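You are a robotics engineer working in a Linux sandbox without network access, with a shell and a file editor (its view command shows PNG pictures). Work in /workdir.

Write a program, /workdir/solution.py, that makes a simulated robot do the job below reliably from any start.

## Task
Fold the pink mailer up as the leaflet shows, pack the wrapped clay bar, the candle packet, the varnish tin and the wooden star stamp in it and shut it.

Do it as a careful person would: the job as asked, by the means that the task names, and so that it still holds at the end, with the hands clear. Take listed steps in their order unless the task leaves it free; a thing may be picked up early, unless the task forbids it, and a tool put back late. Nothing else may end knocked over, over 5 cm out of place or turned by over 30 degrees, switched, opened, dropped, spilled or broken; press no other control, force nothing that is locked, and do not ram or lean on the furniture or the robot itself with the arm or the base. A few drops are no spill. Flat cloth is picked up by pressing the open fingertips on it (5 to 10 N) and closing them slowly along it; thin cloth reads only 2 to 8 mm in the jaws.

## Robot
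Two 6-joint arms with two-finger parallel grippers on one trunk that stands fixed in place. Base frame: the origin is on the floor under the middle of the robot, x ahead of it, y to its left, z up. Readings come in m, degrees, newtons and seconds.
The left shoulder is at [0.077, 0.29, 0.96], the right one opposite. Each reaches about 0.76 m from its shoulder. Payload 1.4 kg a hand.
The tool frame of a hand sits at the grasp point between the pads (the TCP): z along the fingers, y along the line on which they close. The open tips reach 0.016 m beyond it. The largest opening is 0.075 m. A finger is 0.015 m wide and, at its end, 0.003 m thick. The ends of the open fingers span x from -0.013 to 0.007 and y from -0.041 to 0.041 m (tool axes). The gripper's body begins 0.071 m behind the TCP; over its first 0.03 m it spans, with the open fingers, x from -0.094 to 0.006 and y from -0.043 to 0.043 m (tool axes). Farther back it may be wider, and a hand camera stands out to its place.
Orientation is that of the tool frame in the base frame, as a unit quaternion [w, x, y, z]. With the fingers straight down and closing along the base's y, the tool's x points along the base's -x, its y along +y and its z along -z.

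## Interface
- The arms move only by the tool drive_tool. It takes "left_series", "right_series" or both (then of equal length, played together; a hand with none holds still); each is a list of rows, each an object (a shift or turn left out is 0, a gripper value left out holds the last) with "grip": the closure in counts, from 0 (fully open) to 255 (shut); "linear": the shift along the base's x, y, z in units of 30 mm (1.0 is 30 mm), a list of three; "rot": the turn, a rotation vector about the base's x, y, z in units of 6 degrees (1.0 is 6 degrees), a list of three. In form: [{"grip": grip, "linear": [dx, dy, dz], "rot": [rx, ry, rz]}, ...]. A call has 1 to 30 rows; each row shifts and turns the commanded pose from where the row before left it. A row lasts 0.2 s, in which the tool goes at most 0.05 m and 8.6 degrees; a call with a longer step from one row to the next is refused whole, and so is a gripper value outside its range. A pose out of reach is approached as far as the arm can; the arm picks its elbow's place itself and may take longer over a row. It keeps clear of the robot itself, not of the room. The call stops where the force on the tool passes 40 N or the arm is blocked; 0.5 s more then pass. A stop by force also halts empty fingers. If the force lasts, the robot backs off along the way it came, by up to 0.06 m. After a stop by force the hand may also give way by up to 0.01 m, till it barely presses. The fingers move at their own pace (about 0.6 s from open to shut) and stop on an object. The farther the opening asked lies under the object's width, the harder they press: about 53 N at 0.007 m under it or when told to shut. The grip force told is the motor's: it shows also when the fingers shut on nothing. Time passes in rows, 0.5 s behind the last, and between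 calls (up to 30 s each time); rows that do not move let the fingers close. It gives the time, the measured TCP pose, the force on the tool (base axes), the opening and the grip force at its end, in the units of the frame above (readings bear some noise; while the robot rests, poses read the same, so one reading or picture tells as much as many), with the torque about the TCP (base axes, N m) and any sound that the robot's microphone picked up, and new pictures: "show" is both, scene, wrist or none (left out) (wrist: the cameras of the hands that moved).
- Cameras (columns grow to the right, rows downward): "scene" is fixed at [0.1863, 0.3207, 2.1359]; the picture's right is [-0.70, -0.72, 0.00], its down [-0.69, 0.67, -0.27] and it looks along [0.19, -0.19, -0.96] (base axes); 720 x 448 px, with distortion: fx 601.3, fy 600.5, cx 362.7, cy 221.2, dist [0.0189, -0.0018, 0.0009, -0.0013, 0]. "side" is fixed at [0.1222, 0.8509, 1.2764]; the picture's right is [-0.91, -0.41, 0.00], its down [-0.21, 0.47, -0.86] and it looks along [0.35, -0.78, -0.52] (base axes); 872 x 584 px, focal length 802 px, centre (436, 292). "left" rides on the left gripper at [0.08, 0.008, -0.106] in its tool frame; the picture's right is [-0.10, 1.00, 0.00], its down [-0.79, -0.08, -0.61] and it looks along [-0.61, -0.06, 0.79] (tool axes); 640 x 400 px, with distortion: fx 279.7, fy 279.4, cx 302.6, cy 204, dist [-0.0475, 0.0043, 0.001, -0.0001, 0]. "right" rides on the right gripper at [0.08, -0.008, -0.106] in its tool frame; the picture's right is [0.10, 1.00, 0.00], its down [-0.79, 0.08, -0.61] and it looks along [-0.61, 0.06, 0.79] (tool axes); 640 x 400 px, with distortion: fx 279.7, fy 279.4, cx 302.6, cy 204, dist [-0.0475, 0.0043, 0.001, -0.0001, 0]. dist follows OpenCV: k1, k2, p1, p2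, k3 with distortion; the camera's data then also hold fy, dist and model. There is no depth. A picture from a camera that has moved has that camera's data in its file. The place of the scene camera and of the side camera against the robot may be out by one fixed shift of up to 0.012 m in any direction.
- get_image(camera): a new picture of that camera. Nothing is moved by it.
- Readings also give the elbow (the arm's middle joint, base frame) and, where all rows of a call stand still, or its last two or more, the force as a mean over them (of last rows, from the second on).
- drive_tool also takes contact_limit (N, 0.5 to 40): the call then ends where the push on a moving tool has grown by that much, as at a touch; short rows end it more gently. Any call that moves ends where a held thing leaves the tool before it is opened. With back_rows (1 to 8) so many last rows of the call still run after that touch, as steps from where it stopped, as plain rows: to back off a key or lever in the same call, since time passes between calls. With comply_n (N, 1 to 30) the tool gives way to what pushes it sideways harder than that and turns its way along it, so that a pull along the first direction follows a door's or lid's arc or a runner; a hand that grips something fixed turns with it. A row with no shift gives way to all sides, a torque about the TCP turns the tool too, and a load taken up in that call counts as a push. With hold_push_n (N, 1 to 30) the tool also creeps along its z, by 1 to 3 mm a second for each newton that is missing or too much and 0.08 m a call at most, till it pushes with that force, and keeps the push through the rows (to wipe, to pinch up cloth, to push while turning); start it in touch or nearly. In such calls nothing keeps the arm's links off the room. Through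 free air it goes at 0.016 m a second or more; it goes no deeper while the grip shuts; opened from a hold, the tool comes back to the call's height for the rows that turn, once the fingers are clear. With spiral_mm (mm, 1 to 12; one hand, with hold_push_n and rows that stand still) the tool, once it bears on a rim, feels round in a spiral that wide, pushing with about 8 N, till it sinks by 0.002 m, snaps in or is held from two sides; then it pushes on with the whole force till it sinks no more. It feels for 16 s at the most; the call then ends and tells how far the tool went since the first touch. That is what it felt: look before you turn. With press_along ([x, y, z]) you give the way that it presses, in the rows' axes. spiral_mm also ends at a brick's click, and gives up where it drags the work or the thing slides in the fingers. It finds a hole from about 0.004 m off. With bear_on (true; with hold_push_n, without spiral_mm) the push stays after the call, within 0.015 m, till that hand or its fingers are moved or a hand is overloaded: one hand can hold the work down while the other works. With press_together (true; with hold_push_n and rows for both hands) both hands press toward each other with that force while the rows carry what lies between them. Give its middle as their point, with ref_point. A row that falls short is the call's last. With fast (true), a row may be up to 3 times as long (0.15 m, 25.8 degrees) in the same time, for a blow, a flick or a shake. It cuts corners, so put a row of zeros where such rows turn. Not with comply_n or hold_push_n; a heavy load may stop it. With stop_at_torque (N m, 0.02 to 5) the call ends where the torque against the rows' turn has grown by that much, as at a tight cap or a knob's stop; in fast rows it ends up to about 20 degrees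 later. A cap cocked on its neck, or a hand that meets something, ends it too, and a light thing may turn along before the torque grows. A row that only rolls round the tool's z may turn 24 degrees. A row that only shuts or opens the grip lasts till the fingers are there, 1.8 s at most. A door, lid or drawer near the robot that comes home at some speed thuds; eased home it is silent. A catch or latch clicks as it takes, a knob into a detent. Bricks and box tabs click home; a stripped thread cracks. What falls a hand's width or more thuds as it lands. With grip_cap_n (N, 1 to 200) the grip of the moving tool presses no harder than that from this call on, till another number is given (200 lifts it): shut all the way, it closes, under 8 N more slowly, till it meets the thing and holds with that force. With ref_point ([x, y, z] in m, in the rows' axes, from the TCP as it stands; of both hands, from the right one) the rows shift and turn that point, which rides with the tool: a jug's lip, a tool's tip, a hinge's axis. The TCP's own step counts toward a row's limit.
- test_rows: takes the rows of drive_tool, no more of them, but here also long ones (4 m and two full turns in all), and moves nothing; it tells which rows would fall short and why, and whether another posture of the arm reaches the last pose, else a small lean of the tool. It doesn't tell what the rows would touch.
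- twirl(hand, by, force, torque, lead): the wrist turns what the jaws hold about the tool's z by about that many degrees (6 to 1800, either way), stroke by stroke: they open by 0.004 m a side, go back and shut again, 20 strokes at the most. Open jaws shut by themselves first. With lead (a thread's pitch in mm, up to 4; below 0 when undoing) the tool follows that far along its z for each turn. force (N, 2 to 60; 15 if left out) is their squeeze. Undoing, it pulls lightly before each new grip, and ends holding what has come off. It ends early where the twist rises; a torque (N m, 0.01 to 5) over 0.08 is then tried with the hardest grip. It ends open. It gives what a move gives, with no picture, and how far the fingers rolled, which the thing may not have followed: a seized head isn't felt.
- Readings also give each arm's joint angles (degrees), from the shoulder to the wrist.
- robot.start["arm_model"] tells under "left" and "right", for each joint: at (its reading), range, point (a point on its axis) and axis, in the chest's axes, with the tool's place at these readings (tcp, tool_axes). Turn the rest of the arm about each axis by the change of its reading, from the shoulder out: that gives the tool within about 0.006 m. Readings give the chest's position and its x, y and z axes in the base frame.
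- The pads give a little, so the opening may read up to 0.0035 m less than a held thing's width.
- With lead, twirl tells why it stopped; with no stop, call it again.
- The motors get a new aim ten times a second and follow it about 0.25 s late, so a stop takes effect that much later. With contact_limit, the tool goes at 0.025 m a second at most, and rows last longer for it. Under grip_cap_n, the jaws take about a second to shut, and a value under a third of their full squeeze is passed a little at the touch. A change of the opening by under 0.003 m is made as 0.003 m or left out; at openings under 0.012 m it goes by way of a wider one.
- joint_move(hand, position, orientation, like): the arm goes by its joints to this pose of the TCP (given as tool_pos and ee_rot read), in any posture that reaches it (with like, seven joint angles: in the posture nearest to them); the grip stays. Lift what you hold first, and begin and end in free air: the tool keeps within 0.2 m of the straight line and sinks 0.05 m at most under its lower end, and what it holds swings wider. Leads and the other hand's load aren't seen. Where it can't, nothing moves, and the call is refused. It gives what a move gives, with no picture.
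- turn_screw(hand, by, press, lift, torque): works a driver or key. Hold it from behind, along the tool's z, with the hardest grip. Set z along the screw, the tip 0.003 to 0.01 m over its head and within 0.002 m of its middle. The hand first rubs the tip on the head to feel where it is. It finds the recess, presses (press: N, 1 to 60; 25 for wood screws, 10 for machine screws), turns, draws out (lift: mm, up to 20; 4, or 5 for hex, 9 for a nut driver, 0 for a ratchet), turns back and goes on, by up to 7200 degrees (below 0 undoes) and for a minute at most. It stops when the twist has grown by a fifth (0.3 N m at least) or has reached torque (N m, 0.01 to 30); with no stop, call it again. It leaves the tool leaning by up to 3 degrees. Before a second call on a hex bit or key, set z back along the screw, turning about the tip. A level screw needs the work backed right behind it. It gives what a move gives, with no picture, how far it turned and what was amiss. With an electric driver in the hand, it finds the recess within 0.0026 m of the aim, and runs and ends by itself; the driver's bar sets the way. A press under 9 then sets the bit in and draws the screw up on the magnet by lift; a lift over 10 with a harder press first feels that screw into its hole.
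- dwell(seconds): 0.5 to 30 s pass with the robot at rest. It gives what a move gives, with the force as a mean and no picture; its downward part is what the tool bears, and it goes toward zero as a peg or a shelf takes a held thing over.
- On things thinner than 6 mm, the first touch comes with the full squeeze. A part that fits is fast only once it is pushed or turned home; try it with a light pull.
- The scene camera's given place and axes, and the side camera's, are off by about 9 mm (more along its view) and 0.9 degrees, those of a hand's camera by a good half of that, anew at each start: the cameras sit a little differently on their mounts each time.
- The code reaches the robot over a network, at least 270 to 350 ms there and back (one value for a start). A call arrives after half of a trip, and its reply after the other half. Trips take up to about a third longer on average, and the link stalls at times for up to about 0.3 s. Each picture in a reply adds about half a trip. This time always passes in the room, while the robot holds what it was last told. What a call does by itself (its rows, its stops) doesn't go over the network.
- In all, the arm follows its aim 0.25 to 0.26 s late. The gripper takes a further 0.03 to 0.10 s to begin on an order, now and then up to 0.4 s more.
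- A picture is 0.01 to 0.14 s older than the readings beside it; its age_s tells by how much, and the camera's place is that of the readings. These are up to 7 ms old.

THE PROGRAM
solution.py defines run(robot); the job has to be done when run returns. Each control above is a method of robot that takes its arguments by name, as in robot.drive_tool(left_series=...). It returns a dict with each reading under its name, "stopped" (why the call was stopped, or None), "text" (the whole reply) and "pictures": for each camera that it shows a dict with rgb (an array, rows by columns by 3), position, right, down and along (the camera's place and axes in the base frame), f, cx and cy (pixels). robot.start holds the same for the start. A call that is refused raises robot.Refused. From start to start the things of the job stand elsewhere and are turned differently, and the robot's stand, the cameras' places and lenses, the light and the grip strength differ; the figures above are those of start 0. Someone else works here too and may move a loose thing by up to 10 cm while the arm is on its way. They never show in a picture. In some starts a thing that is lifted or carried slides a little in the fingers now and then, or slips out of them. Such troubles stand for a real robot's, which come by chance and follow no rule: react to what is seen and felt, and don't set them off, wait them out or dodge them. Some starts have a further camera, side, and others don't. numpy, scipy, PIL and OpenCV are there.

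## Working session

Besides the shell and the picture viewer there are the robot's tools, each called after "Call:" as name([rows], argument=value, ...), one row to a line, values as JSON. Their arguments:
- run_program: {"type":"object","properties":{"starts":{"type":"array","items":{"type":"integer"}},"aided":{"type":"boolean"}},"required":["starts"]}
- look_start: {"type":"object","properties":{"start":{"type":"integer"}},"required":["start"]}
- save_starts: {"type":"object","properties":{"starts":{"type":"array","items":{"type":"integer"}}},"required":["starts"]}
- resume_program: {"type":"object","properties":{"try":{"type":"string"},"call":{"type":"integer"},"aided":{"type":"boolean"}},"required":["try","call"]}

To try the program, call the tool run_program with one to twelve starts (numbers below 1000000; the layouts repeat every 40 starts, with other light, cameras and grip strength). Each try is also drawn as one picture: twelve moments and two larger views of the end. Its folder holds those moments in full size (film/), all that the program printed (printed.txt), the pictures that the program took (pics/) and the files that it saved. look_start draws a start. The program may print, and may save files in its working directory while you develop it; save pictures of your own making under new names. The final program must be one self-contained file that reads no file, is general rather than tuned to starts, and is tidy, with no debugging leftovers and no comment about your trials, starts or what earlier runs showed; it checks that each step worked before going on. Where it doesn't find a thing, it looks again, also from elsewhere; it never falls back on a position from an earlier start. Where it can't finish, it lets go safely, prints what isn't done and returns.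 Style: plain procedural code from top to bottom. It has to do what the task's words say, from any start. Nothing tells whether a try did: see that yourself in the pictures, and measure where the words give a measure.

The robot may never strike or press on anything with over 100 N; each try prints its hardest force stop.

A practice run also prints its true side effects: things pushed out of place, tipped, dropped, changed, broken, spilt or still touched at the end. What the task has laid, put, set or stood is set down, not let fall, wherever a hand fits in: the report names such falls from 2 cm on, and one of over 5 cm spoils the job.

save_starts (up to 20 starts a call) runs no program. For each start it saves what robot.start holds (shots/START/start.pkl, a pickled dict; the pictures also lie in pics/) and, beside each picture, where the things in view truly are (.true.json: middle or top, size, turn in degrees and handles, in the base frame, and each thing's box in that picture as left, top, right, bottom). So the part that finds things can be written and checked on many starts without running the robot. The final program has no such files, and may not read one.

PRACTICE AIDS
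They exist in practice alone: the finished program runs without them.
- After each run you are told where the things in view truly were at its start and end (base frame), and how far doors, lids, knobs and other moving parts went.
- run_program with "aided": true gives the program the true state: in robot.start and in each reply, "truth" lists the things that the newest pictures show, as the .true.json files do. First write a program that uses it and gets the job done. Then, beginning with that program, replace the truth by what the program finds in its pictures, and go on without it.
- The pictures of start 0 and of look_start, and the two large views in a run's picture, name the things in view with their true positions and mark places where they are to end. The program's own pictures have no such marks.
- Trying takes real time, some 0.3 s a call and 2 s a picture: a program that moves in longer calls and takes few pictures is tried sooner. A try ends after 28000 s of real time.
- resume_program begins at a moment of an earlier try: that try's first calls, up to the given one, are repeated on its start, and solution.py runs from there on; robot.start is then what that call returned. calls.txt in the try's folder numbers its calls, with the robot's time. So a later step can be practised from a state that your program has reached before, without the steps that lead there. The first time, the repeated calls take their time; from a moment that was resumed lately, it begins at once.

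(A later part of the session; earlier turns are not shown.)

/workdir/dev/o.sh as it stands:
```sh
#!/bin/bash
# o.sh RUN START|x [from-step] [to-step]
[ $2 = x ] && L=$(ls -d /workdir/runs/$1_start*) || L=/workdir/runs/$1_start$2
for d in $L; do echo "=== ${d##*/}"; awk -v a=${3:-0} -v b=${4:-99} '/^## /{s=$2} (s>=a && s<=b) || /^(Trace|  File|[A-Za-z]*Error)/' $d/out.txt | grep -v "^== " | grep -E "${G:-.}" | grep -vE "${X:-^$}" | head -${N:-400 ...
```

Call:
run_program(starts=[161,165,170,173,174,176,181,182,195,167,194,160], aided=true)

```text
start 161: the program ran to its end; ended at 1533 s after 835 calls; force stops 1, the hardest at 40 N; side effects: none; picture: runs/096_start161/film.png
truly, at the start (base frame, m): pink mailer middle [0.382, -0.031, 0.741], turned -111.0 degrees; wrapped clay bar middle [0.3, 0.255, 0.749], turned -34.0 degrees; pink mailer inside top [0.386, -0.033, 0.743], turned -111.0 degrees; candle packet middle [0.47, 0.27, 0.749], turned -3.0 degrees; varnish tin middle [0.443, -0.277, 0.749], turned -22.0 degrees; wooden star stamp middle [0.429, -0.359, 0.749], turned 29.0 degrees; pink mailer left front ear middle [0.345, 0.107, 0.741], turned to -0.0 degrees (shut 90.0, open 0.0); pink mailer right front ear middle [0.261, -0.107, 0.741], turned to -0.0 degrees (shut 90.0, open 0.0); pink mailer front wall middle [0.302, 0.0, 0.741], turned to 0.0 degrees (shut 90.0, open 0.0); pink mailer left outer wall middle [0.427, 0.083, 0.741], turned to -0.0 degrees (shut 90.0, open 0.0); pink mailer right outer wall middle [0.337, -0.146, 0.741], turned to -0.0 degrees (shut 90.0, open 0.0); pink mailer left wall top middle [0.439, 0.114, 0.741], turned to 0.0 degrees (shut 90.0, open 0.0); pink mailer right wall top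 middle [0.325, -0.176, 0.741], turned to 0.0 degrees (shut 90.0, open 0.0); pink mailer right inner wall middle [0.314, -0.207, 0.741], turned to 0.0 degrees (shut 90.0, open 0.0); pink mailer left inner wall middle [0.451, 0.144, 0.741], turned to 0.0 degrees (shut 90.0, open 0.0); pink mailer right back ear middle [0.419, -0.169, 0.741], turned to 0.0 degrees (shut 90.0, open 0.0)
truly, at the end (base frame, m): pink mailer middle [0.425, 0.004, 0.741], turned -66.0 degrees; wrapped clay bar middle [0.432, 0.04, 0.752], turned 114.0 degrees; pink mailer inside top [0.428, 0.006, 0.743], turned -66.0 degrees; candle packet middle [0.391, 0.023, 0.752], turned 107.0 degrees; varnish tin middle [0.462, -0.03, 0.752], turned 46.0 degrees; wooden star stamp middle [0.415, -0.048, 0.752], turned 23.0 degrees; roller hand crank middle [0.394, 0.689, 0.761], turned -82.0 degrees; roller side plate middle [0.51, 0.719, 0.758], turned -90.0 degrees
truly, parts that move: pink mailer left front ear turns from 90 (shut) to 0 (open) degrees: -0 at the start, -1 to 172 on the way, 89.5 at the end; pink mailer right front ear turns from 90 (shut) to 0 (open) degrees: -0 at the start, -1.3 to 172 on the way, 89.5 at the end; pink mailer front wall turns from 90 (shut) to 0 (open) degrees: 0 at the start, -1.6 to 126 on the way, 89.4 at the end; pink mailer left outer wall turns from 90 (shut) to 0 (open) degrees: -0 at the start, -0 to 90.4 on the way, 89.5 at the end; pink mailer right outer wall turns from 90 (shut) to 0 (open) degrees: -0 at the start, -0 to 90.4 on the way, 89.5 at the end; pink mailer left wall top turns from 90 (shut) to 0 (open) degrees: 0 at the start, 0 to 99.2 on the way, 89 at the end; pink mailer right wall top turns from 90 (shut) to 0 (open) degrees: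 0 at the start, 0 to 99.5 on the way, 90.8 at the end; pink mailer right inner wall turns from 90 (shut) to 0 (open) degrees: 0 at the start, 0 to 108.7 on the way, 88.5 at the end

start 165: the program ran to its end; ended at 1400 s after 719 calls; force stops 0; side effects: none; picture: runs/096_start165/film.png
truly, at the start (base frame, m): pink mailer middle [0.372, -0.114, 0.741], turned -120.0 degrees; wrapped clay bar middle [0.301, 0.11, 0.749], turned 110.0 degrees; pink mailer inside top [0.375, -0.116, 0.743], turned -120.0 degrees; candle packet middle [0.467, 0.191, 0.749], turned 33.0 degrees; varnish tin middle [0.392, -0.406, 0.749], turned 35.0 degrees; wooden star stamp middle [0.334, -0.505, 0.749], turned -91.0 degrees; pink mailer right wall top middle [0.294, -0.249, 0.741], turned to 0.0 degrees (shut 90.0, open 0.0); pink mailer right inner wall middle [0.277, -0.277, 0.741], turned to 0.0 degrees (shut 90.0, open 0.0); pink mailer right outer wall middle [0.31, -0.22, 0.741], turned to -0.0 degrees (shut 90.0, open 0.0); pink mailer left front ear middle [0.356, 0.028, 0.741], turned to -0.0 degrees (shut 90.0, open 0.0); pink mailer right back ear middle [0.387, -0.256, 0.741], turned to 0.0 degrees (shut 90.0, open 0.0); pink mailer front wall middle [0.298, -0.071, 0.741], turned to 0.0 degrees (shut 90.0, open 0.0); pink mailer right front ear middle [0.241, -0.171, 0.741], turned to -0.0 degrees (shut 90.0, open 0.0); pink mailer left outer wall middle [0.433, -0.007, 0.741], turned to -0.0 degrees (shut 90.0, open 0.0); pink mailer right lid wing middle [0.468, -0.289, 0.741], turned to 0.0 degrees (shut 90.0, open 0.0); pink mailer left wall top middle [0.45, 0.021, 0.741], turned to 0.0 degrees (shut 90.0, open 0.0)
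truly, at the end (base frame, m): pink mailer middle [0.415, -0.004, 0.741], turned -70.0 degrees; wrapped clay bar middle [0.423, 0.03, 0.752], turned -70.0 degrees; pink mailer inside top [0.419, -0.003, 0.743], turned -70.0 degrees; candle packet middle [0.377, 0.014, 0.752], turned 109.0 degrees; varnish tin middle [0.448, -0.04, 0.752], turned 70.0 degrees; wooden star stamp middle [0.402, -0.056, 0.752], turned -70.0 degrees; roller hand crank middle [0.444, 0.588, 0.761], turned -82.0 degrees; roller side plate middle [0.56, 0.619, 0.758], turned -90.0 degrees; cheek rest middle [0.56, 0.615, 0.746], turned -90.0 degrees
truly, parts that move: pink mailer right wall top turns from 90 (shut) to 0 (open) degrees: 0 at the start, 0 to 99.5 on the way, 88.4 at the end; pink mailer right inner wall turns from 90 (shut) to 0 (open) degrees: 0 at the start, 0 to 110.8 on the way, 90.9 at the end; pink mailer right outer wall turns from 90 (shut) to 0 (open) degrees: -0 at the start, -0 to 90.4 on the way, 89.5 at the end; pink mailer left front ear turns from 90 (shut) to 0 (open) degrees: -0 at the start, -16.7 to 172 on the way, 89.5 at the end; pink mailer right back ear turns from 90 (shut) to 0 (open) degrees: 0 at the start, -6.5 to 150.6 on the way, 89.5 at the end; pink mailer front wall turns from 90 (shut) to 0 (open) degrees: 0 at the start, -0.1 to 142.6 on the way, 89.4 at the end; pink mailer right front ear turns from 90 (shut) to 0 (open) degrees: -0 at the start, -16.7 to 172 on the way, 89.5 at the end; pink mailer left outer wall turns from 90 (shut) to 0 (open) degrees: -0 at the start, -0.1 to 90.4 on the way, 89.5 at the end

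start 170: the program ran to its end; ended at 1250 s after 661 calls; force stops 0; side effects: none; picture: runs/096_start170/film.png
truly, at the start (base frame, m): pink mailer middle [0.449, -0.016, 0.741], turned 117.0 degrees; wrapped clay bar middle [0.47, 0.36, 0.749], turned -136.0 degrees; pink mailer inside top [0.446, -0.018, 0.743], turned 117.0 degrees; candle packet middle [0.382, 0.271, 0.749], turned 111.0 degrees; varnish tin middle [0.434, -0.398, 0.749], turned -111.0 degrees; wooden star stamp middle [0.382, -0.253, 0.749], turned 42.0 degrees; pink mailer right inner wall middle [0.364, 0.151, 0.741], turned to 0.0 degrees (shut 90.0, open 0.0); pink mailer right wall top middle [0.379, 0.123, 0.741], turned to 0.0 degrees (shut 90.0, open 0.0); pink mailer right back ear middle [0.322, 0.048, 0.741], turned to 0.0 degrees (shut 90.0, open 0.0); pink mailer right outer wall middle [0.394, 0.093, 0.741], turned to -0.0 degrees (shut 90.0, open 0.0); pink mailer lid middle [0.297, -0.094, 0.741], turned to -0.0 degrees (shut 90.0, open 0.0); pink mailer left lid wing middle [0.344, -0.186, 0.741], turned to 0.0 degrees (shut 90.0, open 0.0); pink mailer tuck flap middle [0.225, -0.13, 0.741], turned to -0.0 degrees (shut 90.0, open 0.0); pink mailer right lid wing middle [0.25, -0.001, 0.741], turned to 0.0 degrees (shut 90.0, open 0.0); pink mailer right front ear middle [0.473, 0.124, 0.741], turned to -0.0 degrees (shut 90.0, open 0.0); pink mailer back wall middle [0.372, -0.055, 0.741], turned to -0.0 degrees (shut 90.0, open 0.0)
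truly, at the end (base frame, m): pink mailer middle [0.44, -0.008, 0.741], turned -69.0 degrees; wrapped clay bar middle [0.448, 0.03, 0.752], turned -69.0 degrees; pink mailer inside top [0.444, -0.006, 0.743], turned -69.0 degrees; candle packet middle [0.41, 0.013, 0.752], turned -72.0 degrees; varnish tin middle [0.476, -0.039, 0.752], turned -74.0 degrees; wooden star stamp middle [0.432, -0.056, 0.752], turned 21.0 degrees; roller hand crank middle [0.444, 0.638, 0.761], turned -82.0 degrees; roller side plate middle [0.56, 0.669, 0.758], turned -90.0 degrees; cheek rest middle [0.56, 0.665, 0.746], turned -90.0 degrees
truly, parts that move: pink mailer right inner wall turns from 90 (shut) to 0 (open) degrees: 0 at the start, 0 to 110.8 on the way, 91.3 at the end; pink mailer right wall top turns from 90 (shut) to 0 (open) degrees: 0 at the start, 0 to 99.6 on the way, 88 at the end; pink mailer right back ear turns from 90 (shut) to 0 (open) degrees: 0 at the start, -8.3 to 150.6 on the way, 89.5 at the end; pink mailer right outer wall turns from 90 (shut) to 0 (open) degrees: -0 at the start, -0.1 to 90.4 on the way, 89.5 at the end; pink mailer lid turns from 90 (shut) to 0 (open) degrees: -0 at the start, -61.9 to 91.5 on the way, 91.5 at the end; pink mailer left lid wing turns from 90 (shut) to 0 (open) degrees: 0 at the start, 0 to 172 on the way, 103.2 at the end; pink mailer tuck flap turns from 90 (shut) to 0 (open) degrees: -0 at the start, -3.6 to 130.4 on the way, 88.1 at the end; pink mailer right lid wing turns from 90 (shut) to 0 (open) degrees: 0 at the start, 0 to 172 on the way, 99.6 at the end

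start 173: the program ran to its end; ended at 1270 s after 655 calls; force stops 0; side effects: none; picture: runs/096_start173/film.png
truly, at the start (base frame, m): pink mailer middle [0.466, -0.103, 0.741], turned -84.0 degrees; wrapped clay bar middle [0.591, 0.197, 0.749], turned 14.0 degrees; pink mailer inside top [0.47, -0.103, 0.743], turned -84.0 degrees; candle packet middle [0.428, 0.214, 0.749], turned 76.0 degrees; varnish tin middle [0.506, -0.365, 0.749], turned 58.0 degrees; wooden star stamp middle [0.551, -0.446, 0.749], turned -12.0 degrees; pink mailer left front ear middle [0.37, 0.003, 0.741], turned to -0.0 degrees (shut 90.0, open 0.0); pink mailer front wall middle [0.381, -0.112, 0.741], turned to 0.0 degrees (shut 90.0, open 0.0); pink mailer left wall top middle [0.45, 0.052, 0.741], turned to 0.0 degrees (shut 90.0, open 0.0); pink mailer left inner wall middle [0.447, 0.084, 0.741], turned to 0.0 degrees (shut 90.0, open 0.0); pink mailer left outer wall middle [0.454, 0.019, 0.741], turned to -0.0 degrees (shut 90.0, open 0.0); pink mailer left back ear middle [0.539, 0.02, 0.741], turned to 0.0 degrees (shut 90.0, open 0.0); pink mailer right front ear middle [0.393, -0.226, 0.741], turned to -0.0 degrees (shut 90.0, open 0.0); pink mailer back wall middle [0.552, -0.094, 0.741], turned to -0.0 degrees (shut 90.0, open 0.0); pink mailer right inner wall middle [0.485, -0.29, 0.741], turned to 0.0 degrees (shut 90.0, open 0.0); pink mailer right outer wall middle [0.478, -0.225, 0.741], turned to -0.0 degrees (shut 90.0, open 0.0)
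truly, at the end (base frame, m): pink mailer middle [0.428, 0.008, 0.741], turned -68.0 degrees; wrapped clay bar middle [0.436, 0.044, 0.752], turned 112.0 degrees; pink mailer inside top [0.431, 0.009, 0.743], turned -68.0 degrees; candle packet middle [0.394, 0.024, 0.752], turned 113.0 degrees; varnish tin middle [0.471, -0.027, 0.752], turned 130.0 degrees; wooden star stamp middle [0.42, -0.048, 0.752], turned 25.0 degrees; roller hand crank middle [0.544, 0.638, 0.761], turned -82.0 degrees
truly, parts that move: pink mailer left front ear turns from 90 (shut) to 0 (open) degrees: -0 at the start, -19.2 to 172 on the way, 89.5 at the end; pink mailer front wall turns from 90 (shut) to 0 (open) degrees: 0 at the start, 0 to 143.5 on the way, 89.4 at the end; pink mailer left wall top turns from 90 (shut) to 0 (open) degrees: 0 at the start, 0 to 99.5 on the way, 88.9 at the end; pink mailer left inner wall turns from 90 (shut) to 0 (open) degrees: 0 at the start, 0 to 109.9 on the way, 90.4 at the end; pink mailer left outer wall turns from 90 (shut) to 0 (open) degrees: -0 at the start, -0.1 to 90.4 on the way, 89.5 at the end; pink mailer left back ear turns from 90 (shut) to 0 (open) degrees: 0 at the start, -8.3 to 151.8 on the way, 89.5 at the end; pink mailer right front ear turns from 90 (shut) to 0 (open) degrees: -0 at the start, -19.2 to 172 on the way, 89.5 at the end; pink mailer back wall turns from 90 (shut) to 0 (open) degrees: -0 at the start, -0 to 141.6 on the way, 90.9 at the end

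start 174: the program ran to its end; ended at 1420 s after 703 calls; force stops 0; side effects: none; picture: runs/096_start174/film.png
truly, at the start (base frame, m): pink mailer middle [0.384, 0.127, 0.741], turned -173.0 degrees; wrapped clay bar middle [0.264, 0.26, 0.749], turned -75.0 degrees; pink mailer inside top [0.385, 0.123, 0.743], turned -173.0 degrees; candle packet middle [0.317, 0.373, 0.749], turned 96.0 degrees; varnish tin middle [0.326, -0.214, 0.749], turned -162.0 degrees; wooden star stamp middle [0.247, -0.155, 0.749], turned -35.0 degrees; pink mailer right lid wing middle [0.302, -0.056, 0.741], turned to 0.0 degrees (shut 90.0, open 0.0); pink mailer right back ear middle [0.28, 0.029, 0.741], turned to 0.0 degrees (shut 90.0, open 0.0); pink mailer right front ear middle [0.26, 0.197, 0.741], turned to -0.0 degrees (shut 90.0, open 0.0); pink mailer front wall middle [0.374, 0.212, 0.741], turned to 0.0 degrees (shut 90.0, open 0.0); pink mailer lid middle [0.405, -0.042, 0.741], turned to -0.0 degrees (shut 90.0, open 0.0); pink mailer back wall middle [0.394, 0.041, 0.741], turned to -0.0 degrees (shut 90.0, open 0.0); pink mailer right outer wall middle [0.262, 0.112, 0.741], turned to -0.0 degrees (shut 90.0, open 0.0); pink mailer right wall top middle [0.229, 0.108, 0.741], turned to -0.0 degrees (shut 90.0, open 0.0); pink mailer right inner wall middle [0.197, 0.104, 0.741], turned to -0.0 degrees (shut 90.0, open 0.0); pink mailer tuck flap middle [0.414, -0.123, 0.741], turned to -0.0 degrees (shut 90.0, open 0.0)
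truly, at the end (base frame, m): pink mailer middle [0.434, 0.002, 0.741], turned -69.0 degrees; wrapped clay bar middle [0.441, 0.037, 0.752], turned 112.0 degrees; pink mailer inside top [0.438, 0.003, 0.743], turned -69.0 degrees; candle packet middle [0.401, 0.021, 0.752], turned 107.0 degrees; varnish tin middle [0.469, -0.033, 0.752], turned -115.0 degrees; wooden star stamp middle [0.419, -0.05, 0.752], turned 21.0 degrees
truly, parts that move: pink mailer right lid wing turns from 90 (shut) to 0 (open) degrees: 0 at the start, 0 to 172 on the way, 100.3 at the end; pink mailer right back ear turns from 90 (shut) to 0 (open) degrees: 0 at the start, -6.9 to 141.3 on the way, 89.5 at the end; pink mailer right front ear turns from 90 (shut) to 0 (open) degrees: -0 at the start, -19.5 to 172 on the way, 89.5 at the end; pink mailer front wall turns from 90 (shut) to 0 (open) degrees: 0 at the start, 0 to 143.7 on the way, 89.4 at the end; pink mailer lid turns from 90 (shut) to 0 (open) degrees: -0 at the start, -61 to 91.5 on the way, 91.5 at the end; pink mailer back wall turns from 90 (shut) to 0 (open) degrees: -0 at the start, -0 to 140.9 on the way, 90.9 at the end; pink mailer right outer wall turns from 90 (shut) to 0 (open) degrees: -0 at the start, -0 to 90.4 on the way, 89.5 at the end; pink mailer right wall top turns from 90 (shut) to 0 (open) degrees: -0 at the start, -0 to 99.3 on the way, 88.1 at the end

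start 176: the program ran to its end; ended at 1441 s after 716 calls; force stops 1, the hardest at 40 N; side effects: none; picture: runs/096_start176/film.png
truly, at the start (base frame, m): pink mailer middle [0.418, -0.123, 0.741], turned -82.0 degrees; wrapped clay bar middle [0.364, 0.184, 0.749], turned -120.0 degrees; pink mailer inside top [0.422, -0.122, 0.743], turned -82.0 degrees; candle packet middle [0.508, 0.237, 0.749], turned -62.0 degrees; varnish tin middle [0.553, -0.482, 0.749], turned 60.0 degrees; wooden star stamp middle [0.491, -0.378, 0.749], turned -142.0 degrees; pink mailer left front ear middle [0.318, -0.02, 0.741], turned to -0.0 degrees (shut 90.0, open 0.0); pink mailer left wall top middle [0.397, 0.032, 0.741], turned to 0.0 degrees (shut 90.0, open 0.0); pink mailer left inner wall middle [0.393, 0.064, 0.741], turned to 0.0 degrees (shut 90.0, open 0.0); pink mailer left outer wall middle [0.401, -0.001, 0.741], turned to -0.0 degrees (shut 90.0, open 0.0); pink mailer front wall middle [0.333, -0.134, 0.741], turned to 0.0 degrees (shut 90.0, open 0.0); pink mailer left back ear middle [0.486, 0.002, 0.741], turned to 0.0 degrees (shut 90.0, open 0.0); pink mailer back wall middle [0.503, -0.111, 0.741], turned to -0.0 degrees (shut 90.0, open 0.0); pink mailer right front ear middle [0.349, -0.248, 0.741], turned to -0.0 degrees (shut 90.0, open 0.0); pink mailer left lid wing middle [0.574, 0.003, 0.741], turned to 0.0 degrees (shut 90.0, open 0.0); pink mailer right inner wall middle [0.443, -0.309, 0.741], turned to 0.0 degrees (shut 90.0, open 0.0)
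truly, at the end (base frame, m): pink mailer middle [0.417, 0.002, 0.741], turned -70.0 degrees; wrapped clay bar middle [0.425, 0.037, 0.752], turned -69.0 degrees; pink mailer inside top [0.421, 0.004, 0.743], turned -70.0 degrees; candle packet middle [0.375, 0.02, 0.752], turned 110.0 degrees; varnish tin middle [0.451, -0.031, 0.752], turned 94.0 degrees; wooden star stamp middle [0.404, -0.051, 0.752], turned 21.0 degrees; roller hand crank middle [0.494, 0.589, 0.761], turned -82.0 degrees
truly, parts that move: pink mailer left front ear turns from 90 (shut) to 0 (open) degrees: -0 at the start, -1.4 to 172 on the way, 89.5 at the end; pink mailer left wall top turns from 90 (shut) to 0 (open) degrees: 0 at the start, 0 to 99.4 on the way, 88.7 at the end; pink mailer left inner wall turns from 90 (shut) to 0 (open) degrees: 0 at the start, 0 to 107.5 on the way, 90.6 at the end; pink mailer left outer wall turns from 90 (shut) to 0 (open) degrees: -0 at the start, -0 to 90.4 on the way, 89.5 at the end; pink mailer front wall turns from 90 (shut) to 0 (open) degrees: 0 at the start, -0.2 to 134.8 on the way, 89.4 at the end; pink mailer left back ear turns from 90 (shut) to 0 (open) degrees: 0 at the start, -3.9 to 147 on the way, 89.5 at the end; pink mailer back wall turns from 90 (shut) to 0 (open) degrees: -0 at the start, -0 to 141.9 on the way, 90.9 at the end; pink mailer right front ear turns from 90 (shut) to 0 (open) degrees: -0 at the start, -1.4 to 172 on the way, 89.5 at the end

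start 181: the program ran to its end; ended at 1333 s after 697 calls; force stops 0; side effects: none; picture: runs/096_start181/film.png
truly, at the start (base frame, m): pink mailer middle [0.429, 0.08, 0.741], turned 106.0 degrees; wrapped clay bar middle [0.248, 0.319, 0.749], turned -41.0 degrees; pink mailer inside top [0.425, 0.079, 0.743], turned 106.0 degrees; candle packet middle [0.344, 0.371, 0.749], turned -175.0 degrees; varnish tin middle [0.252, -0.403, 0.749], turned 136.0 degrees; wooden star stamp middle [0.445, -0.278, 0.749], turned -178.0 degrees; pink mailer left lid wing middle [0.294, -0.067, 0.741], turned to 0.0 degrees (shut 90.0, open 0.0); pink mailer right back ear middle [0.315, 0.167, 0.741], turned to 0.0 degrees (shut 90.0, open 0.0); pink mailer right wall top middle [0.385, 0.23, 0.741], turned to 0.0 degrees (shut 90.0, open 0.0); pink mailer right inner wall middle [0.376, 0.261, 0.741], turned to 0.0 degrees (shut 90.0, open 0.0); pink mailer right outer wall middle [0.394, 0.198, 0.741], turned to -0.0 degrees (shut 90.0, open 0.0); pink mailer lid middle [0.265, 0.032, 0.741], turned to -0.0 degrees (shut 90.0, open 0.0); pink mailer tuck flap middle [0.188, 0.01, 0.741], turned to -0.0 degrees (shut 90.0, open 0.0); pink mailer left back ear middle [0.38, -0.054, 0.741], turned to 0.0 degrees (shut 90.0, open 0.0); pink mailer right lid wing middle [0.235, 0.132, 0.741], turned to 0.0 degrees (shut 90.0, open 0.0); pink mailer right front ear middle [0.478, 0.214, 0.741], turned to -0.0 degrees (shut 90.0, open 0.0)
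truly, at the end (base frame, m): pink mailer middle [0.439, -0.002, 0.741], turned -68.0 degrees; wrapped clay bar middle [0.445, 0.035, 0.752], turned -68.0 degrees; pink mailer inside top [0.442, 0.0, 0.743], turned -68.0 degrees; candle packet middle [0.405, 0.018, 0.752], turned 106.0 degrees; varnish tin middle [0.474, -0.035, 0.752], turned -128.0 degrees; wooden star stamp middle [0.424, -0.052, 0.752], turned -159.0 degrees; roller hand crank middle [0.344, 0.689, 0.761], turned -82.0 degrees; roller side plate middle [0.46, 0.719, 0.758], turned -90.0 degrees; cheek rest middle [0.46, 0.715, 0.746], turned -90.0 degrees
truly, parts that move: pink mailer left lid wing turns from 90 (shut) to 0 (open) degrees: 0 at the start, 0 to 172 on the way, 103.2 at the end; pink mailer right back ear turns from 90 (shut) to 0 (open) degrees: 0 at the start, -0.6 to 154.1 on the way, 89.5 at the end; pink mailer right wall top turns from 90 (shut) to 0 (open) degrees: 0 at the start, 0 to 99.6 on the way, 88 at the end; pink mailer right inner wall turns from 90 (shut) to 0 (open) degrees: 0 at the start, 0 to 111.1 on the way, 91.3 at the end; pink mailer right outer wall turns from 90 (shut) to 0 (open) degrees: -0 at the start, -0 to 90.4 on the way, 89.5 at the end; pink mailer lid turns from 90 (shut) to 0 (open) degrees: -0 at the start, -60.4 to 91.5 on the way, 91.5 at the end; pink mailer tuck flap turns from 90 (shut) to 0 (open) degrees: -0 at the start, -2.8 to 129.9 on the way, 88.1 at the end; pink mailer left back ear turns from 90 (shut) to 0 (open) degrees: 0 at the start, -0.6 to 150 on the way, 89.5 at the end

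start 182: the program ran to its end; ended at 1504 s after 754 calls; force stops 0; side effects: none; picture: runs/096_start182/film.png
truly, at the start (base frame, m): pink mailer middle [0.428, 0.029, 0.741], turned -97.0 degrees; wrapped clay bar middle [0.529, 0.364, 0.749], turned -45.0 degrees; pink mailer inside top [0.432, 0.029, 0.743], turned -97.0 degrees; candle packet middle [0.503, 0.287, 0.749], turned -161.0 degrees; varnish tin middle [0.566, -0.176, 0.749], turned 106.0 degrees; wooden star stamp middle [0.494, -0.242, 0.749], turned 118.0 degrees; pink mailer right inner wall middle [0.404, -0.158, 0.741], turned to 0.0 degrees (shut 90.0, open 0.0); pink mailer left inner wall middle [0.451, 0.216, 0.741], turned to 0.0 degrees (shut 90.0, open 0.0); pink mailer left front ear middle [0.358, 0.154, 0.741], turned to -0.0 degrees (shut 90.0, open 0.0); pink mailer right wall top middle [0.408, -0.126, 0.741], turned to 0.0 degrees (shut 90.0, open 0.0); roller hand crank middle [0.494, 0.738, 0.761], turned -82.0 degrees; pink mailer left wall top middle [0.447, 0.184, 0.741], turned to 0.0 degrees (shut 90.0, open 0.0)
truly, at the end (base frame, m): pink mailer middle [0.437, -0.011, 0.741], turned -70.0 degrees; wrapped clay bar middle [0.449, 0.028, 0.752], turned -70.0 degrees; pink mailer inside top [0.44, -0.009, 0.743], turned -70.0 degrees; candle packet middle [0.405, 0.012, 0.752], turned -75.0 degrees; varnish tin middle [0.473, -0.043, 0.752], turned 152.0 degrees; wooden star stamp middle [0.425, -0.063, 0.752], turned -161.0 degrees; roller hand crank middle [0.494, 0.738, 0.761], turned -82.0 degrees
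truly, parts that move: pink mailer right inner wall turns from 90 (shut) to 0 (open) degrees: 0 at the start, 0 to 109 on the way, 90.9 at the end; pink mailer left inner wall turns from 90 (shut) to 0 (open) degrees: 0 at the start, 0 to 110.6 on the way, 92.8 at the end; pink mailer left front ear turns from 90 (shut) to 0 (open) degrees: -0 at the start, -17.2 to 172 on the way, 89.5 at the end; pink mailer right wall top turns from 90 (shut) to 0 (open) degrees: 0 at the start, 0 to 98.9 on the way, 88.4 at the end; pink mailer left wall top turns from 90 (shut) to 0 (open) degrees: 0 at the start, 0 to 92.6 on the way, 86.5 at the end; pink mailer left outer wall turns from 90 (shut) to 0 (open) degrees: -0 at the start, -0 to 90.5 on the way, 89.5 at the end; pink mailer front wall turns from 90 (shut) to 0 (open) degrees: 0 at the start, 0 to 142.7 on the way, 89.4 at the end; pink mailer right front ear turns from 90 (shut) to 0 (open) degrees: -0 at the start, -17.2 to 172 on the way, 89.5 at the end

start 195: the program ran to its end; ended at 1260 s after 659 calls; force stops 0; side effects: none; picture: runs/096_start195/film.png
truly, at the start (base frame, m): pink mailer middle [0.473, -0.073, 0.741], turned 65.0 degrees; wrapped clay bar middle [0.616, 0.271, 0.749], turned -137.0 degrees; pink mailer inside top [0.47, -0.071, 0.743], turned 65.0 degrees; candle packet middle [0.273, 0.324, 0.749], turned 36.0 degrees; varnish tin middle [0.298, -0.205, 0.749], turned 93.0 degrees; wooden star stamp middle [0.523, -0.277, 0.749], turned -75.0 degrees; pink mailer right lid wing middle [0.361, 0.093, 0.741], turned to 0.0 degrees (shut 90.0, open 0.0); pink mailer tuck flap middle [0.245, 0.033, 0.741], turned to -0.0 degrees (shut 90.0, open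 0.0); pink mailer lid middle [0.319, -0.001, 0.741], turned to -0.0 degrees (shut 90.0, open 0.0); pink mailer right back ear middle [0.445, 0.067, 0.741], turned to 0.0 degrees (shut 90.0, open 0.0); pink mailer left back ear middle [0.348, -0.141, 0.741], turned to 0.0 degrees (shut 90.0, open 0.0); pink mailer left lid wing middle [0.274, -0.095, 0.741], turned to 0.0 degrees (shut 90.0, open 0.0); pink mailer back wall middle [0.395, -0.037, 0.741], turned to -0.0 degrees (shut 90.0, open 0.0); pink mailer left outer wall middle [0.422, -0.184, 0.741], turned to -0.0 degrees (shut 90.0, open 0.0); pink mailer left wall top middle [0.408, -0.214, 0.741], turned to 0.0 degrees (shut 90.0, open 0.0); pink mailer left inner wall middle [0.394, -0.243, 0.741], turned to 0.0 degrees (shut 90.0, open 0.0)
truly, at the end (base frame, m): pink mailer middle [0.434, -0.006, 0.741], turned -70.0 degrees; wrapped clay bar middle [0.444, 0.033, 0.752], turned -70.0 degrees; pink mailer inside top [0.438, -0.004, 0.743], turned -70.0 degrees; candle packet middle [0.405, 0.016, 0.752], turned 104.0 degrees; varnish tin middle [0.47, -0.039, 0.752], turned 98.0 degrees; wooden star stamp middle [0.424, -0.056, 0.752], turned -70.0 degrees; roller side plate middle [0.51, 0.719, 0.758], turned -90.0 degrees; cheek rest middle [0.51, 0.715, 0.746], turned -90.0 degrees
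truly, parts that move: pink mailer right lid wing turns from 90 (shut) to 0 (open) degrees: 0 at the start, 0 to 172 on the way, 99.6 at the end; pink mailer tuck flap turns from 90 (shut) to 0 (open) degrees: -0 at the start, -4.3 to 128.1 on the way, 88.1 at the end; pink mailer lid turns from 90 (shut) to 0 (open) degrees: -0 at the start, -61.6 to 91.5 on the way, 91.5 at the end; pink mailer right back ear turns from 90 (shut) to 0 (open) degrees: 0 at the start, -0.7 to 150 on the way, 89.5 at the end; pink mailer left back ear turns from 90 (shut) to 0 (open) degrees: 0 at the start, -7.3 to 149 on the way, 89.5 at the end; pink mailer left lid wing turns from 90 (shut) to 0 (open) degrees: 0 at the start, 0 to 172 on the way, 103.2 at the end; pink mailer back wall turns from 90 (shut) to 0 (open) degrees: -0 at the start, -0 to 141.1 on the way, 90.9 at the end; pink mailer left outer wall turns from 90 (shut) to 0 (open) degrees: -0 at the start, -0 to 90.4 on the way, 89.5 at the end

start 167: the program ran to its end; ended at 1543 s after 802 calls; force stops 1, the hardest at 40 N; side effects: none; picture: runs/096_start167/film.png
truly, at the start (base frame, m): pink mailer middle [0.463, -0.025, 0.741], turned -67.0 degrees; wrapped clay bar middle [0.423, 0.234, 0.749], turned -115.0 degrees; pink mailer inside top [0.467, -0.024, 0.743], turned -67.0 degrees; candle packet middle [0.564, 0.243, 0.749], turned -63.0 degrees; varnish tin middle [0.596, -0.267, 0.749], turned 80.0 degrees; wooden star stamp middle [0.538, -0.339, 0.749], turned 146.0 degrees; roller hand crank middle [0.494, 0.638, 0.761], turned -82.0 degrees; pink mailer left inner wall middle [0.39, 0.148, 0.741], turned to 0.0 degrees (shut 90.0, open 0.0); pink mailer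 right front ear middle [0.43, -0.164, 0.741], turned to -0.0 degrees (shut 90.0, open 0.0); pink mailer left wall top middle [0.403, 0.119, 0.741], turned to 0.0 degrees (shut 90.0, open 0.0)
truly, at the end (base frame, m): pink mailer middle [0.421, 0.005, 0.741], turned -68.0 degrees; wrapped clay bar middle [0.434, 0.042, 0.752], turned -68.0 degrees; pink mailer inside top [0.425, 0.007, 0.743], turned -68.0 degrees; candle packet middle [0.39, 0.022, 0.752], turned 106.0 degrees; varnish tin middle [0.459, -0.029, 0.752], turned 148.0 degrees; wooden star stamp middle [0.412, -0.045, 0.752], turned -158.0 degrees; roller hand crank middle [0.494, 0.638, 0.761], turned -82.0 degrees
truly, parts that move: pink mailer left inner wall turns from 90 (shut) to 0 (open) degrees: 0 at the start, -0.1 to 110.4 on the way, 94.1 at the end; pink mailer right front ear turns from 90 (shut) to 0 (open) degrees: -0 at the start, -14.5 to 172 on the way, 89.5 at the end; pink mailer left wall top turns from 90 (shut) to 0 (open) degrees: 0 at the start, 0 to 98.7 on the way, 85.2 at the end; pink mailer front wall turns from 90 (shut) to 0 (open) degrees: 0 at the start, 0 to 141.8 on the way, 89.4 at the end; pink mailer back wall turns from 90 (shut) to 0 (open) degrees: -0 at the start, -0 to 141.7 on the way, 90.9 at the end; pink mailer left outer wall turns from 90 (shut) to 0 (open) degrees: -0 at the start, -0.6 to 90.4 on the way, 89.5 at the end; pink mailer right outer wall turns from 90 (shut) to 0 (open) degrees: -0 at the start, -0 to 90.4 on the way, 89.5 at the end; pink mailer left front ear turns from 90 (shut) to 0 (open) degrees: -0 at the start, -14.5 to 172 on the way, 89.5 at the end

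start 194: the program ran to its end; ended at 1259 s after 652 calls; force stops 0; side effects: none; picture: runs/096_start194/film.png
truly, at the start (base frame, m): pink mailer middle [0.398, -0.14, 0.741], turned 112.0 degrees; wrapped clay bar middle [0.228, 0.063, 0.749], turned 17.0 degrees; pink mailer inside top [0.394, -0.141, 0.743], turned 112.0 degrees; candle packet middle [0.425, 0.251, 0.749], turned 96.0 degrees; varnish tin middle [0.399, -0.43, 0.749], turned 113.0 degrees; wooden star stamp middle [0.258, -0.416, 0.749], turned 106.0 degrees; pink mailer left lid wing middle [0.277, -0.299, 0.741], turned to 0.0 degrees (shut 90.0, open 0.0); pink mailer left back ear middle [0.362, -0.278, 0.741], turned to 0.0 degrees (shut 90.0, open 0.0); pink mailer lid middle [0.239, -0.203, 0.741], turned to -0.0 degrees (shut 90.0, open 0.0); pink mailer right inner wall middle [0.328, 0.035, 0.741], turned to 0.0 degrees (shut 90.0, open 0.0); pink mailer back wall middle [0.318, -0.172, 0.741], turned to -0.0 degrees (shut 90.0, open 0.0); pink mailer right wall top middle [0.34, 0.005, 0.741], turned to 0.0 degrees (shut 90.0, open 0.0); pink mailer right back ear middle [0.277, -0.064, 0.741], turned to 0.0 degrees (shut 90.0, open 0.0); pink mailer right outer wall middle [0.352, -0.026, 0.741], turned to -0.0 degrees (shut 90.0, open 0.0); pink mailer tuck flap middle [0.164, -0.233, 0.741], turned to -0.0 degrees (shut 90.0, open 0.0); pink mailer left outer wall middle [0.443, -0.254, 0.741], turned to -0.0 degrees (shut 90.0, open 0.0)
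truly, at the end (base frame, m): pink mailer middle [0.393, -0.003, 0.741], turned -70.0 degrees; wrapped clay bar middle [0.397, 0.032, 0.752], turned -69.0 degrees; pink mailer inside top [0.396, -0.001, 0.743], turned -70.0 degrees; candle packet middle [0.35, 0.014, 0.752], turned 111.0 degrees; varnish tin middle [0.426, -0.038, 0.752], turned 149.0 degrees; wooden star stamp middle [0.378, -0.056, 0.752], turned -158.0 degrees; pink mailer left wall top middle [0.361, 0.082, 0.801], turned to 88.2 degrees (shut 90.0, open 0.0)
truly, parts that move: pink mailer left lid wing turns from 90 (shut) to 0 (open) degrees: 0 at the start, 0 to 172 on the way, 103.3 at the end; pink mailer left back ear turns from 90 (shut) to 0 (open) degrees: 0 at the start, -8.8 to 156.3 on the way, 89.5 at the end; pink mailer lid turns from 90 (shut) to 0 (open) degrees: -0 at the start, -62 to 91.5 on the way, 91.5 at the end; pink mailer right inner wall turns from 90 (shut) to 0 (open) degrees: 0 at the start, 0 to 103.4 on the way, 89.3 at the end; pink mailer back wall turns from 90 (shut) to 0 (open) degrees: -0 at the start, -0 to 141.6 on the way, 90.9 at the end; pink mailer right wall top turns from 90 (shut) to 0 (open) degrees: 0 at the start, -0.1 to 99.5 on the way, 90 at the end; pink mailer right back ear turns from 90 (shut) to 0 (open) degrees: 0 at the start, -0.8 to 155.7 on the way, 89.5 at the end; pink mailer right outer wall turns from 90 (shut) to 0 (open) degrees: -0 at the start, -0 to 90.4 on the way, 89.5 at the end

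start 160: the program ran to its end; ended at 1342 s after 709 calls; force stops 0; side effects: none; picture: runs/096_start160/film.png
truly, at the start (base frame, m): pink mailer middle [0.428, 0.015, 0.741], turned -51.0 degrees; wrapped clay bar middle [0.538, 0.466, 0.749], turned -46.0 degrees; pink mailer inside top [0.431, 0.018, 0.743], turned -51.0 degrees; candle packet middle [0.451, 0.301, 0.749], turned -18.0 degrees; varnish tin middle [0.582, -0.219, 0.749], turned -3.0 degrees; wooden star stamp middle [0.405, -0.34, 0.749], turned -125.0 degrees; pink mailer left wall top middle [0.33, 0.136, 0.741], turned to 0.0 degrees (shut 90.0, open 0.0); pink mailer left inner wall middle [0.309, 0.161, 0.741], turned to 0.0 degrees (shut 90.0, open 0.0); pink mailer left outer wall middle [0.351, 0.111, 0.741], turned to -0.0 degrees (shut 90.0, open 0.0); pink mailer left front ear middle [0.29, 0.051, 0.741], turned to -0.0 degrees (shut 90.0, open 0.0); pink mailer left back ear middle [0.421, 0.158, 0.741], turned to 0.0 degrees (shut 90.0, open 0.0); pink mailer front wall middle [0.362, -0.039, 0.741], turned to 0.0 degrees (shut 90.0, open 0.0); pink mailer back wall middle [0.495, 0.07, 0.741], turned to -0.0 degrees (shut 90.0, open 0.0); pink mailer left lid wing middle [0.495, 0.204, 0.741], turned to 0.0 degrees (shut 90.0, open 0.0); pink mailer lid middle [0.56, 0.123, 0.741], turned to -0.0 degrees (shut 90.0, open 0.0); pink mailer right front ear middle [0.436, -0.127, 0.741], turned to -0.0 degrees (shut 90.0, open 0.0)
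truly, at the end (base frame, m): pink mailer middle [0.435, 0.012, 0.741], turned -67.0 degrees; wrapped clay bar middle [0.441, 0.05, 0.752], turned -65.0 degrees; pink mailer inside top [0.438, 0.014, 0.743], turned -67.0 degrees; candle packet middle [0.402, 0.03, 0.752], turned 111.0 degrees; varnish tin middle [0.476, -0.018, 0.752], turned -20.0 degrees; wooden star stamp middle [0.424, -0.039, 0.752], turned -66.0 degrees; roller hand crank middle [0.494, 0.739, 0.761], turned -82.0 degrees
truly, parts that move: pink mailer left wall top turns from 90 (shut) to 0 (open) degrees: 0 at the start, -0.1 to 99.5 on the way, 88.1 at the end; pink mailer left inner wall turns from 90 (shut) to 0 (open) degrees: 0 at the start, 0 to 108.1 on the way, 91.2 at the end; pink mailer left outer wall turns from 90 (shut) to 0 (open) degrees: -0 at the start, -0 to 90.4 on the way, 89.5 at the end; pink mailer left front ear turns from 90 (shut) to 0 (open) degrees: -0 at the start, -17.7 to 172 on the way, 89.5 at the end; pink mailer left back ear turns from 90 (shut) to 0 (open) degrees: 0 at the start, -6.6 to 149.5 on the way, 89.5 at the end; pink mailer front wall turns from 90 (shut) to 0 (open) degrees: 0 at the start, -0.3 to 143 on the way, 89.4 at the end; pink mailer back wall turns from 90 (shut) to 0 (open) degrees: -0 at the start, -0 to 140.7 on the way, 90.9 at the end; pink mailer left lid wing turns from 90 (shut) to 0 (open) degrees: 0 at the start, 0 to 172 on the way, 103.2 at the end
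```

```bash
cd /workdir; G="Setback|   at|Not done|folded, packed|stopped|Trace|Error|END|leant|thud" W=220 dev/o.sh 096 x
```

```text
=== 096_start160
Setback: the back wall is not held upright
 at lock_side:1930
 ! 521 drive_tool stopped in row 8 (right hand): the held thing left the tool
Setback: the varnish tin has slipped out of the jaws
 at pack:2196>put_in:1377>carry:1311
The mailer is folded, packed and shut.
[709] END | dM[0 0 0] 
=== 096_start161
Setback: the right camera does not find the blank
 at get_ready:2153>survey:1142
Setback: the right camera does not find the blank
 at get_ready:2153>survey:1142
Setback: the jaws have missed the varnish tin
 at clear_away:2171>park:1355>pick_up:1295
 ! 273 drive_tool stopped in row 26 (left hand): the force on the tool passed its limit at 40 N 
Setback: the back wall is not held upright
 at lock_side:1930
 ! 553 drive_tool stopped in row 6 (left hand): the held thing left the tool
The mailer is folded, packed and shut.
[835] END | dM[2 0 0] 
=== 096_start165
Setback: INJECTED
 at lock_side:1922>hold_by_ears:1908>clamp_ears:2414
Setback: the back wall is not held upright
 at lock_side:1930
The mailer is folded, packed and shut.
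[719] END | dM[1 1 0] 
=== 096_start167
Setback: INJECTED
 at lock_side:1922>hold_by_ears:1908>clamp_ears:2414
Setback: the back wall is not held upright
 at lock_side:1930
Setback: the back wall is not held upright
 at lock_side:1930
 ! 474 drive_tool stopped in row 2 (left hand): the force on the tool passed its limit at 40 N 
 ! 496 drive_tool stopped in row 5 (right hand): the held thing left the tool
Setback: a finger has landed on the clay bar
 at pack:2196>put_in:1370>pick_up:1291
The mailer is folded, packed and shut.
[802] END | dM[2 0 0] 
=== 096_start170
 ! 80 drive_tool stopped in row 6 (left hand): the held thing left the tool
Setback: the candle packet has slipped out of the jaws
 at clear_away:2171>park:1356>carry:1311
The mailer is folded, packed and shut.
[661] END | dM[-2 1 1] 
=== 096_start173
 ! 617 drive_tool stopped in row 4 (right hand): the held thing left the tool
The mailer is folded, packed and shut.
[655] END | dM[2 4 1] 
=== 096_start174
Setback: INJECTED
 at lock_side:1922>hold_by_ears:1908>clamp_ears:2414
 ! 456 drive_tool stopped in row 6 (right hand): the held thing left the tool
 ! 669 drive_tool stopped in row 4 (right hand): the held thing left the tool
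The mailer is folded, packed and shut.
[703] END | dM[0 -1 1] 
=== 096_start176
Setback: the jaws have missed the candle packet
 at clear_away:2171>park:1355>pick_up:1295
 ! 367 drive_tool stopped in row 2 (left hand): the force on the tool passed its limit at 40 N 
Setback: the back wall is not held upright
 at lock_side:1930
The mailer is folded, packed and shut.
[716] END | dM[0 1 0] 
=== 096_start181
 ! 662 drive_tool stopped in row 4 (right hand): the held thing left the tool
The mailer is folded, packed and shut.
[697] END | dM[-1 0 0] 
=== 096_start182
Setback: INJECTED
 at lock_side:1922>hold_by_ears:1908>clamp_ears:2414
Setback: the back wall is not held upright
 at lock_side:1930
Setback: the candle packet has slipped out of the jaws
 at pack:2196>put_in:1375>carry:1311
 ! 720 drive_tool stopped in row 4 (right hand): the held thing left the tool
The mailer is folded, packed and shut.
[754] END | dM[-1 1 0] 
=== 096_start194
The mailer is folded, packed and shut.
[652] END | dM[-3 0 0] LT=88
=== 096_start195
The mailer is folded, packed and shut.
[659] END | dM[0 3 1] 
```

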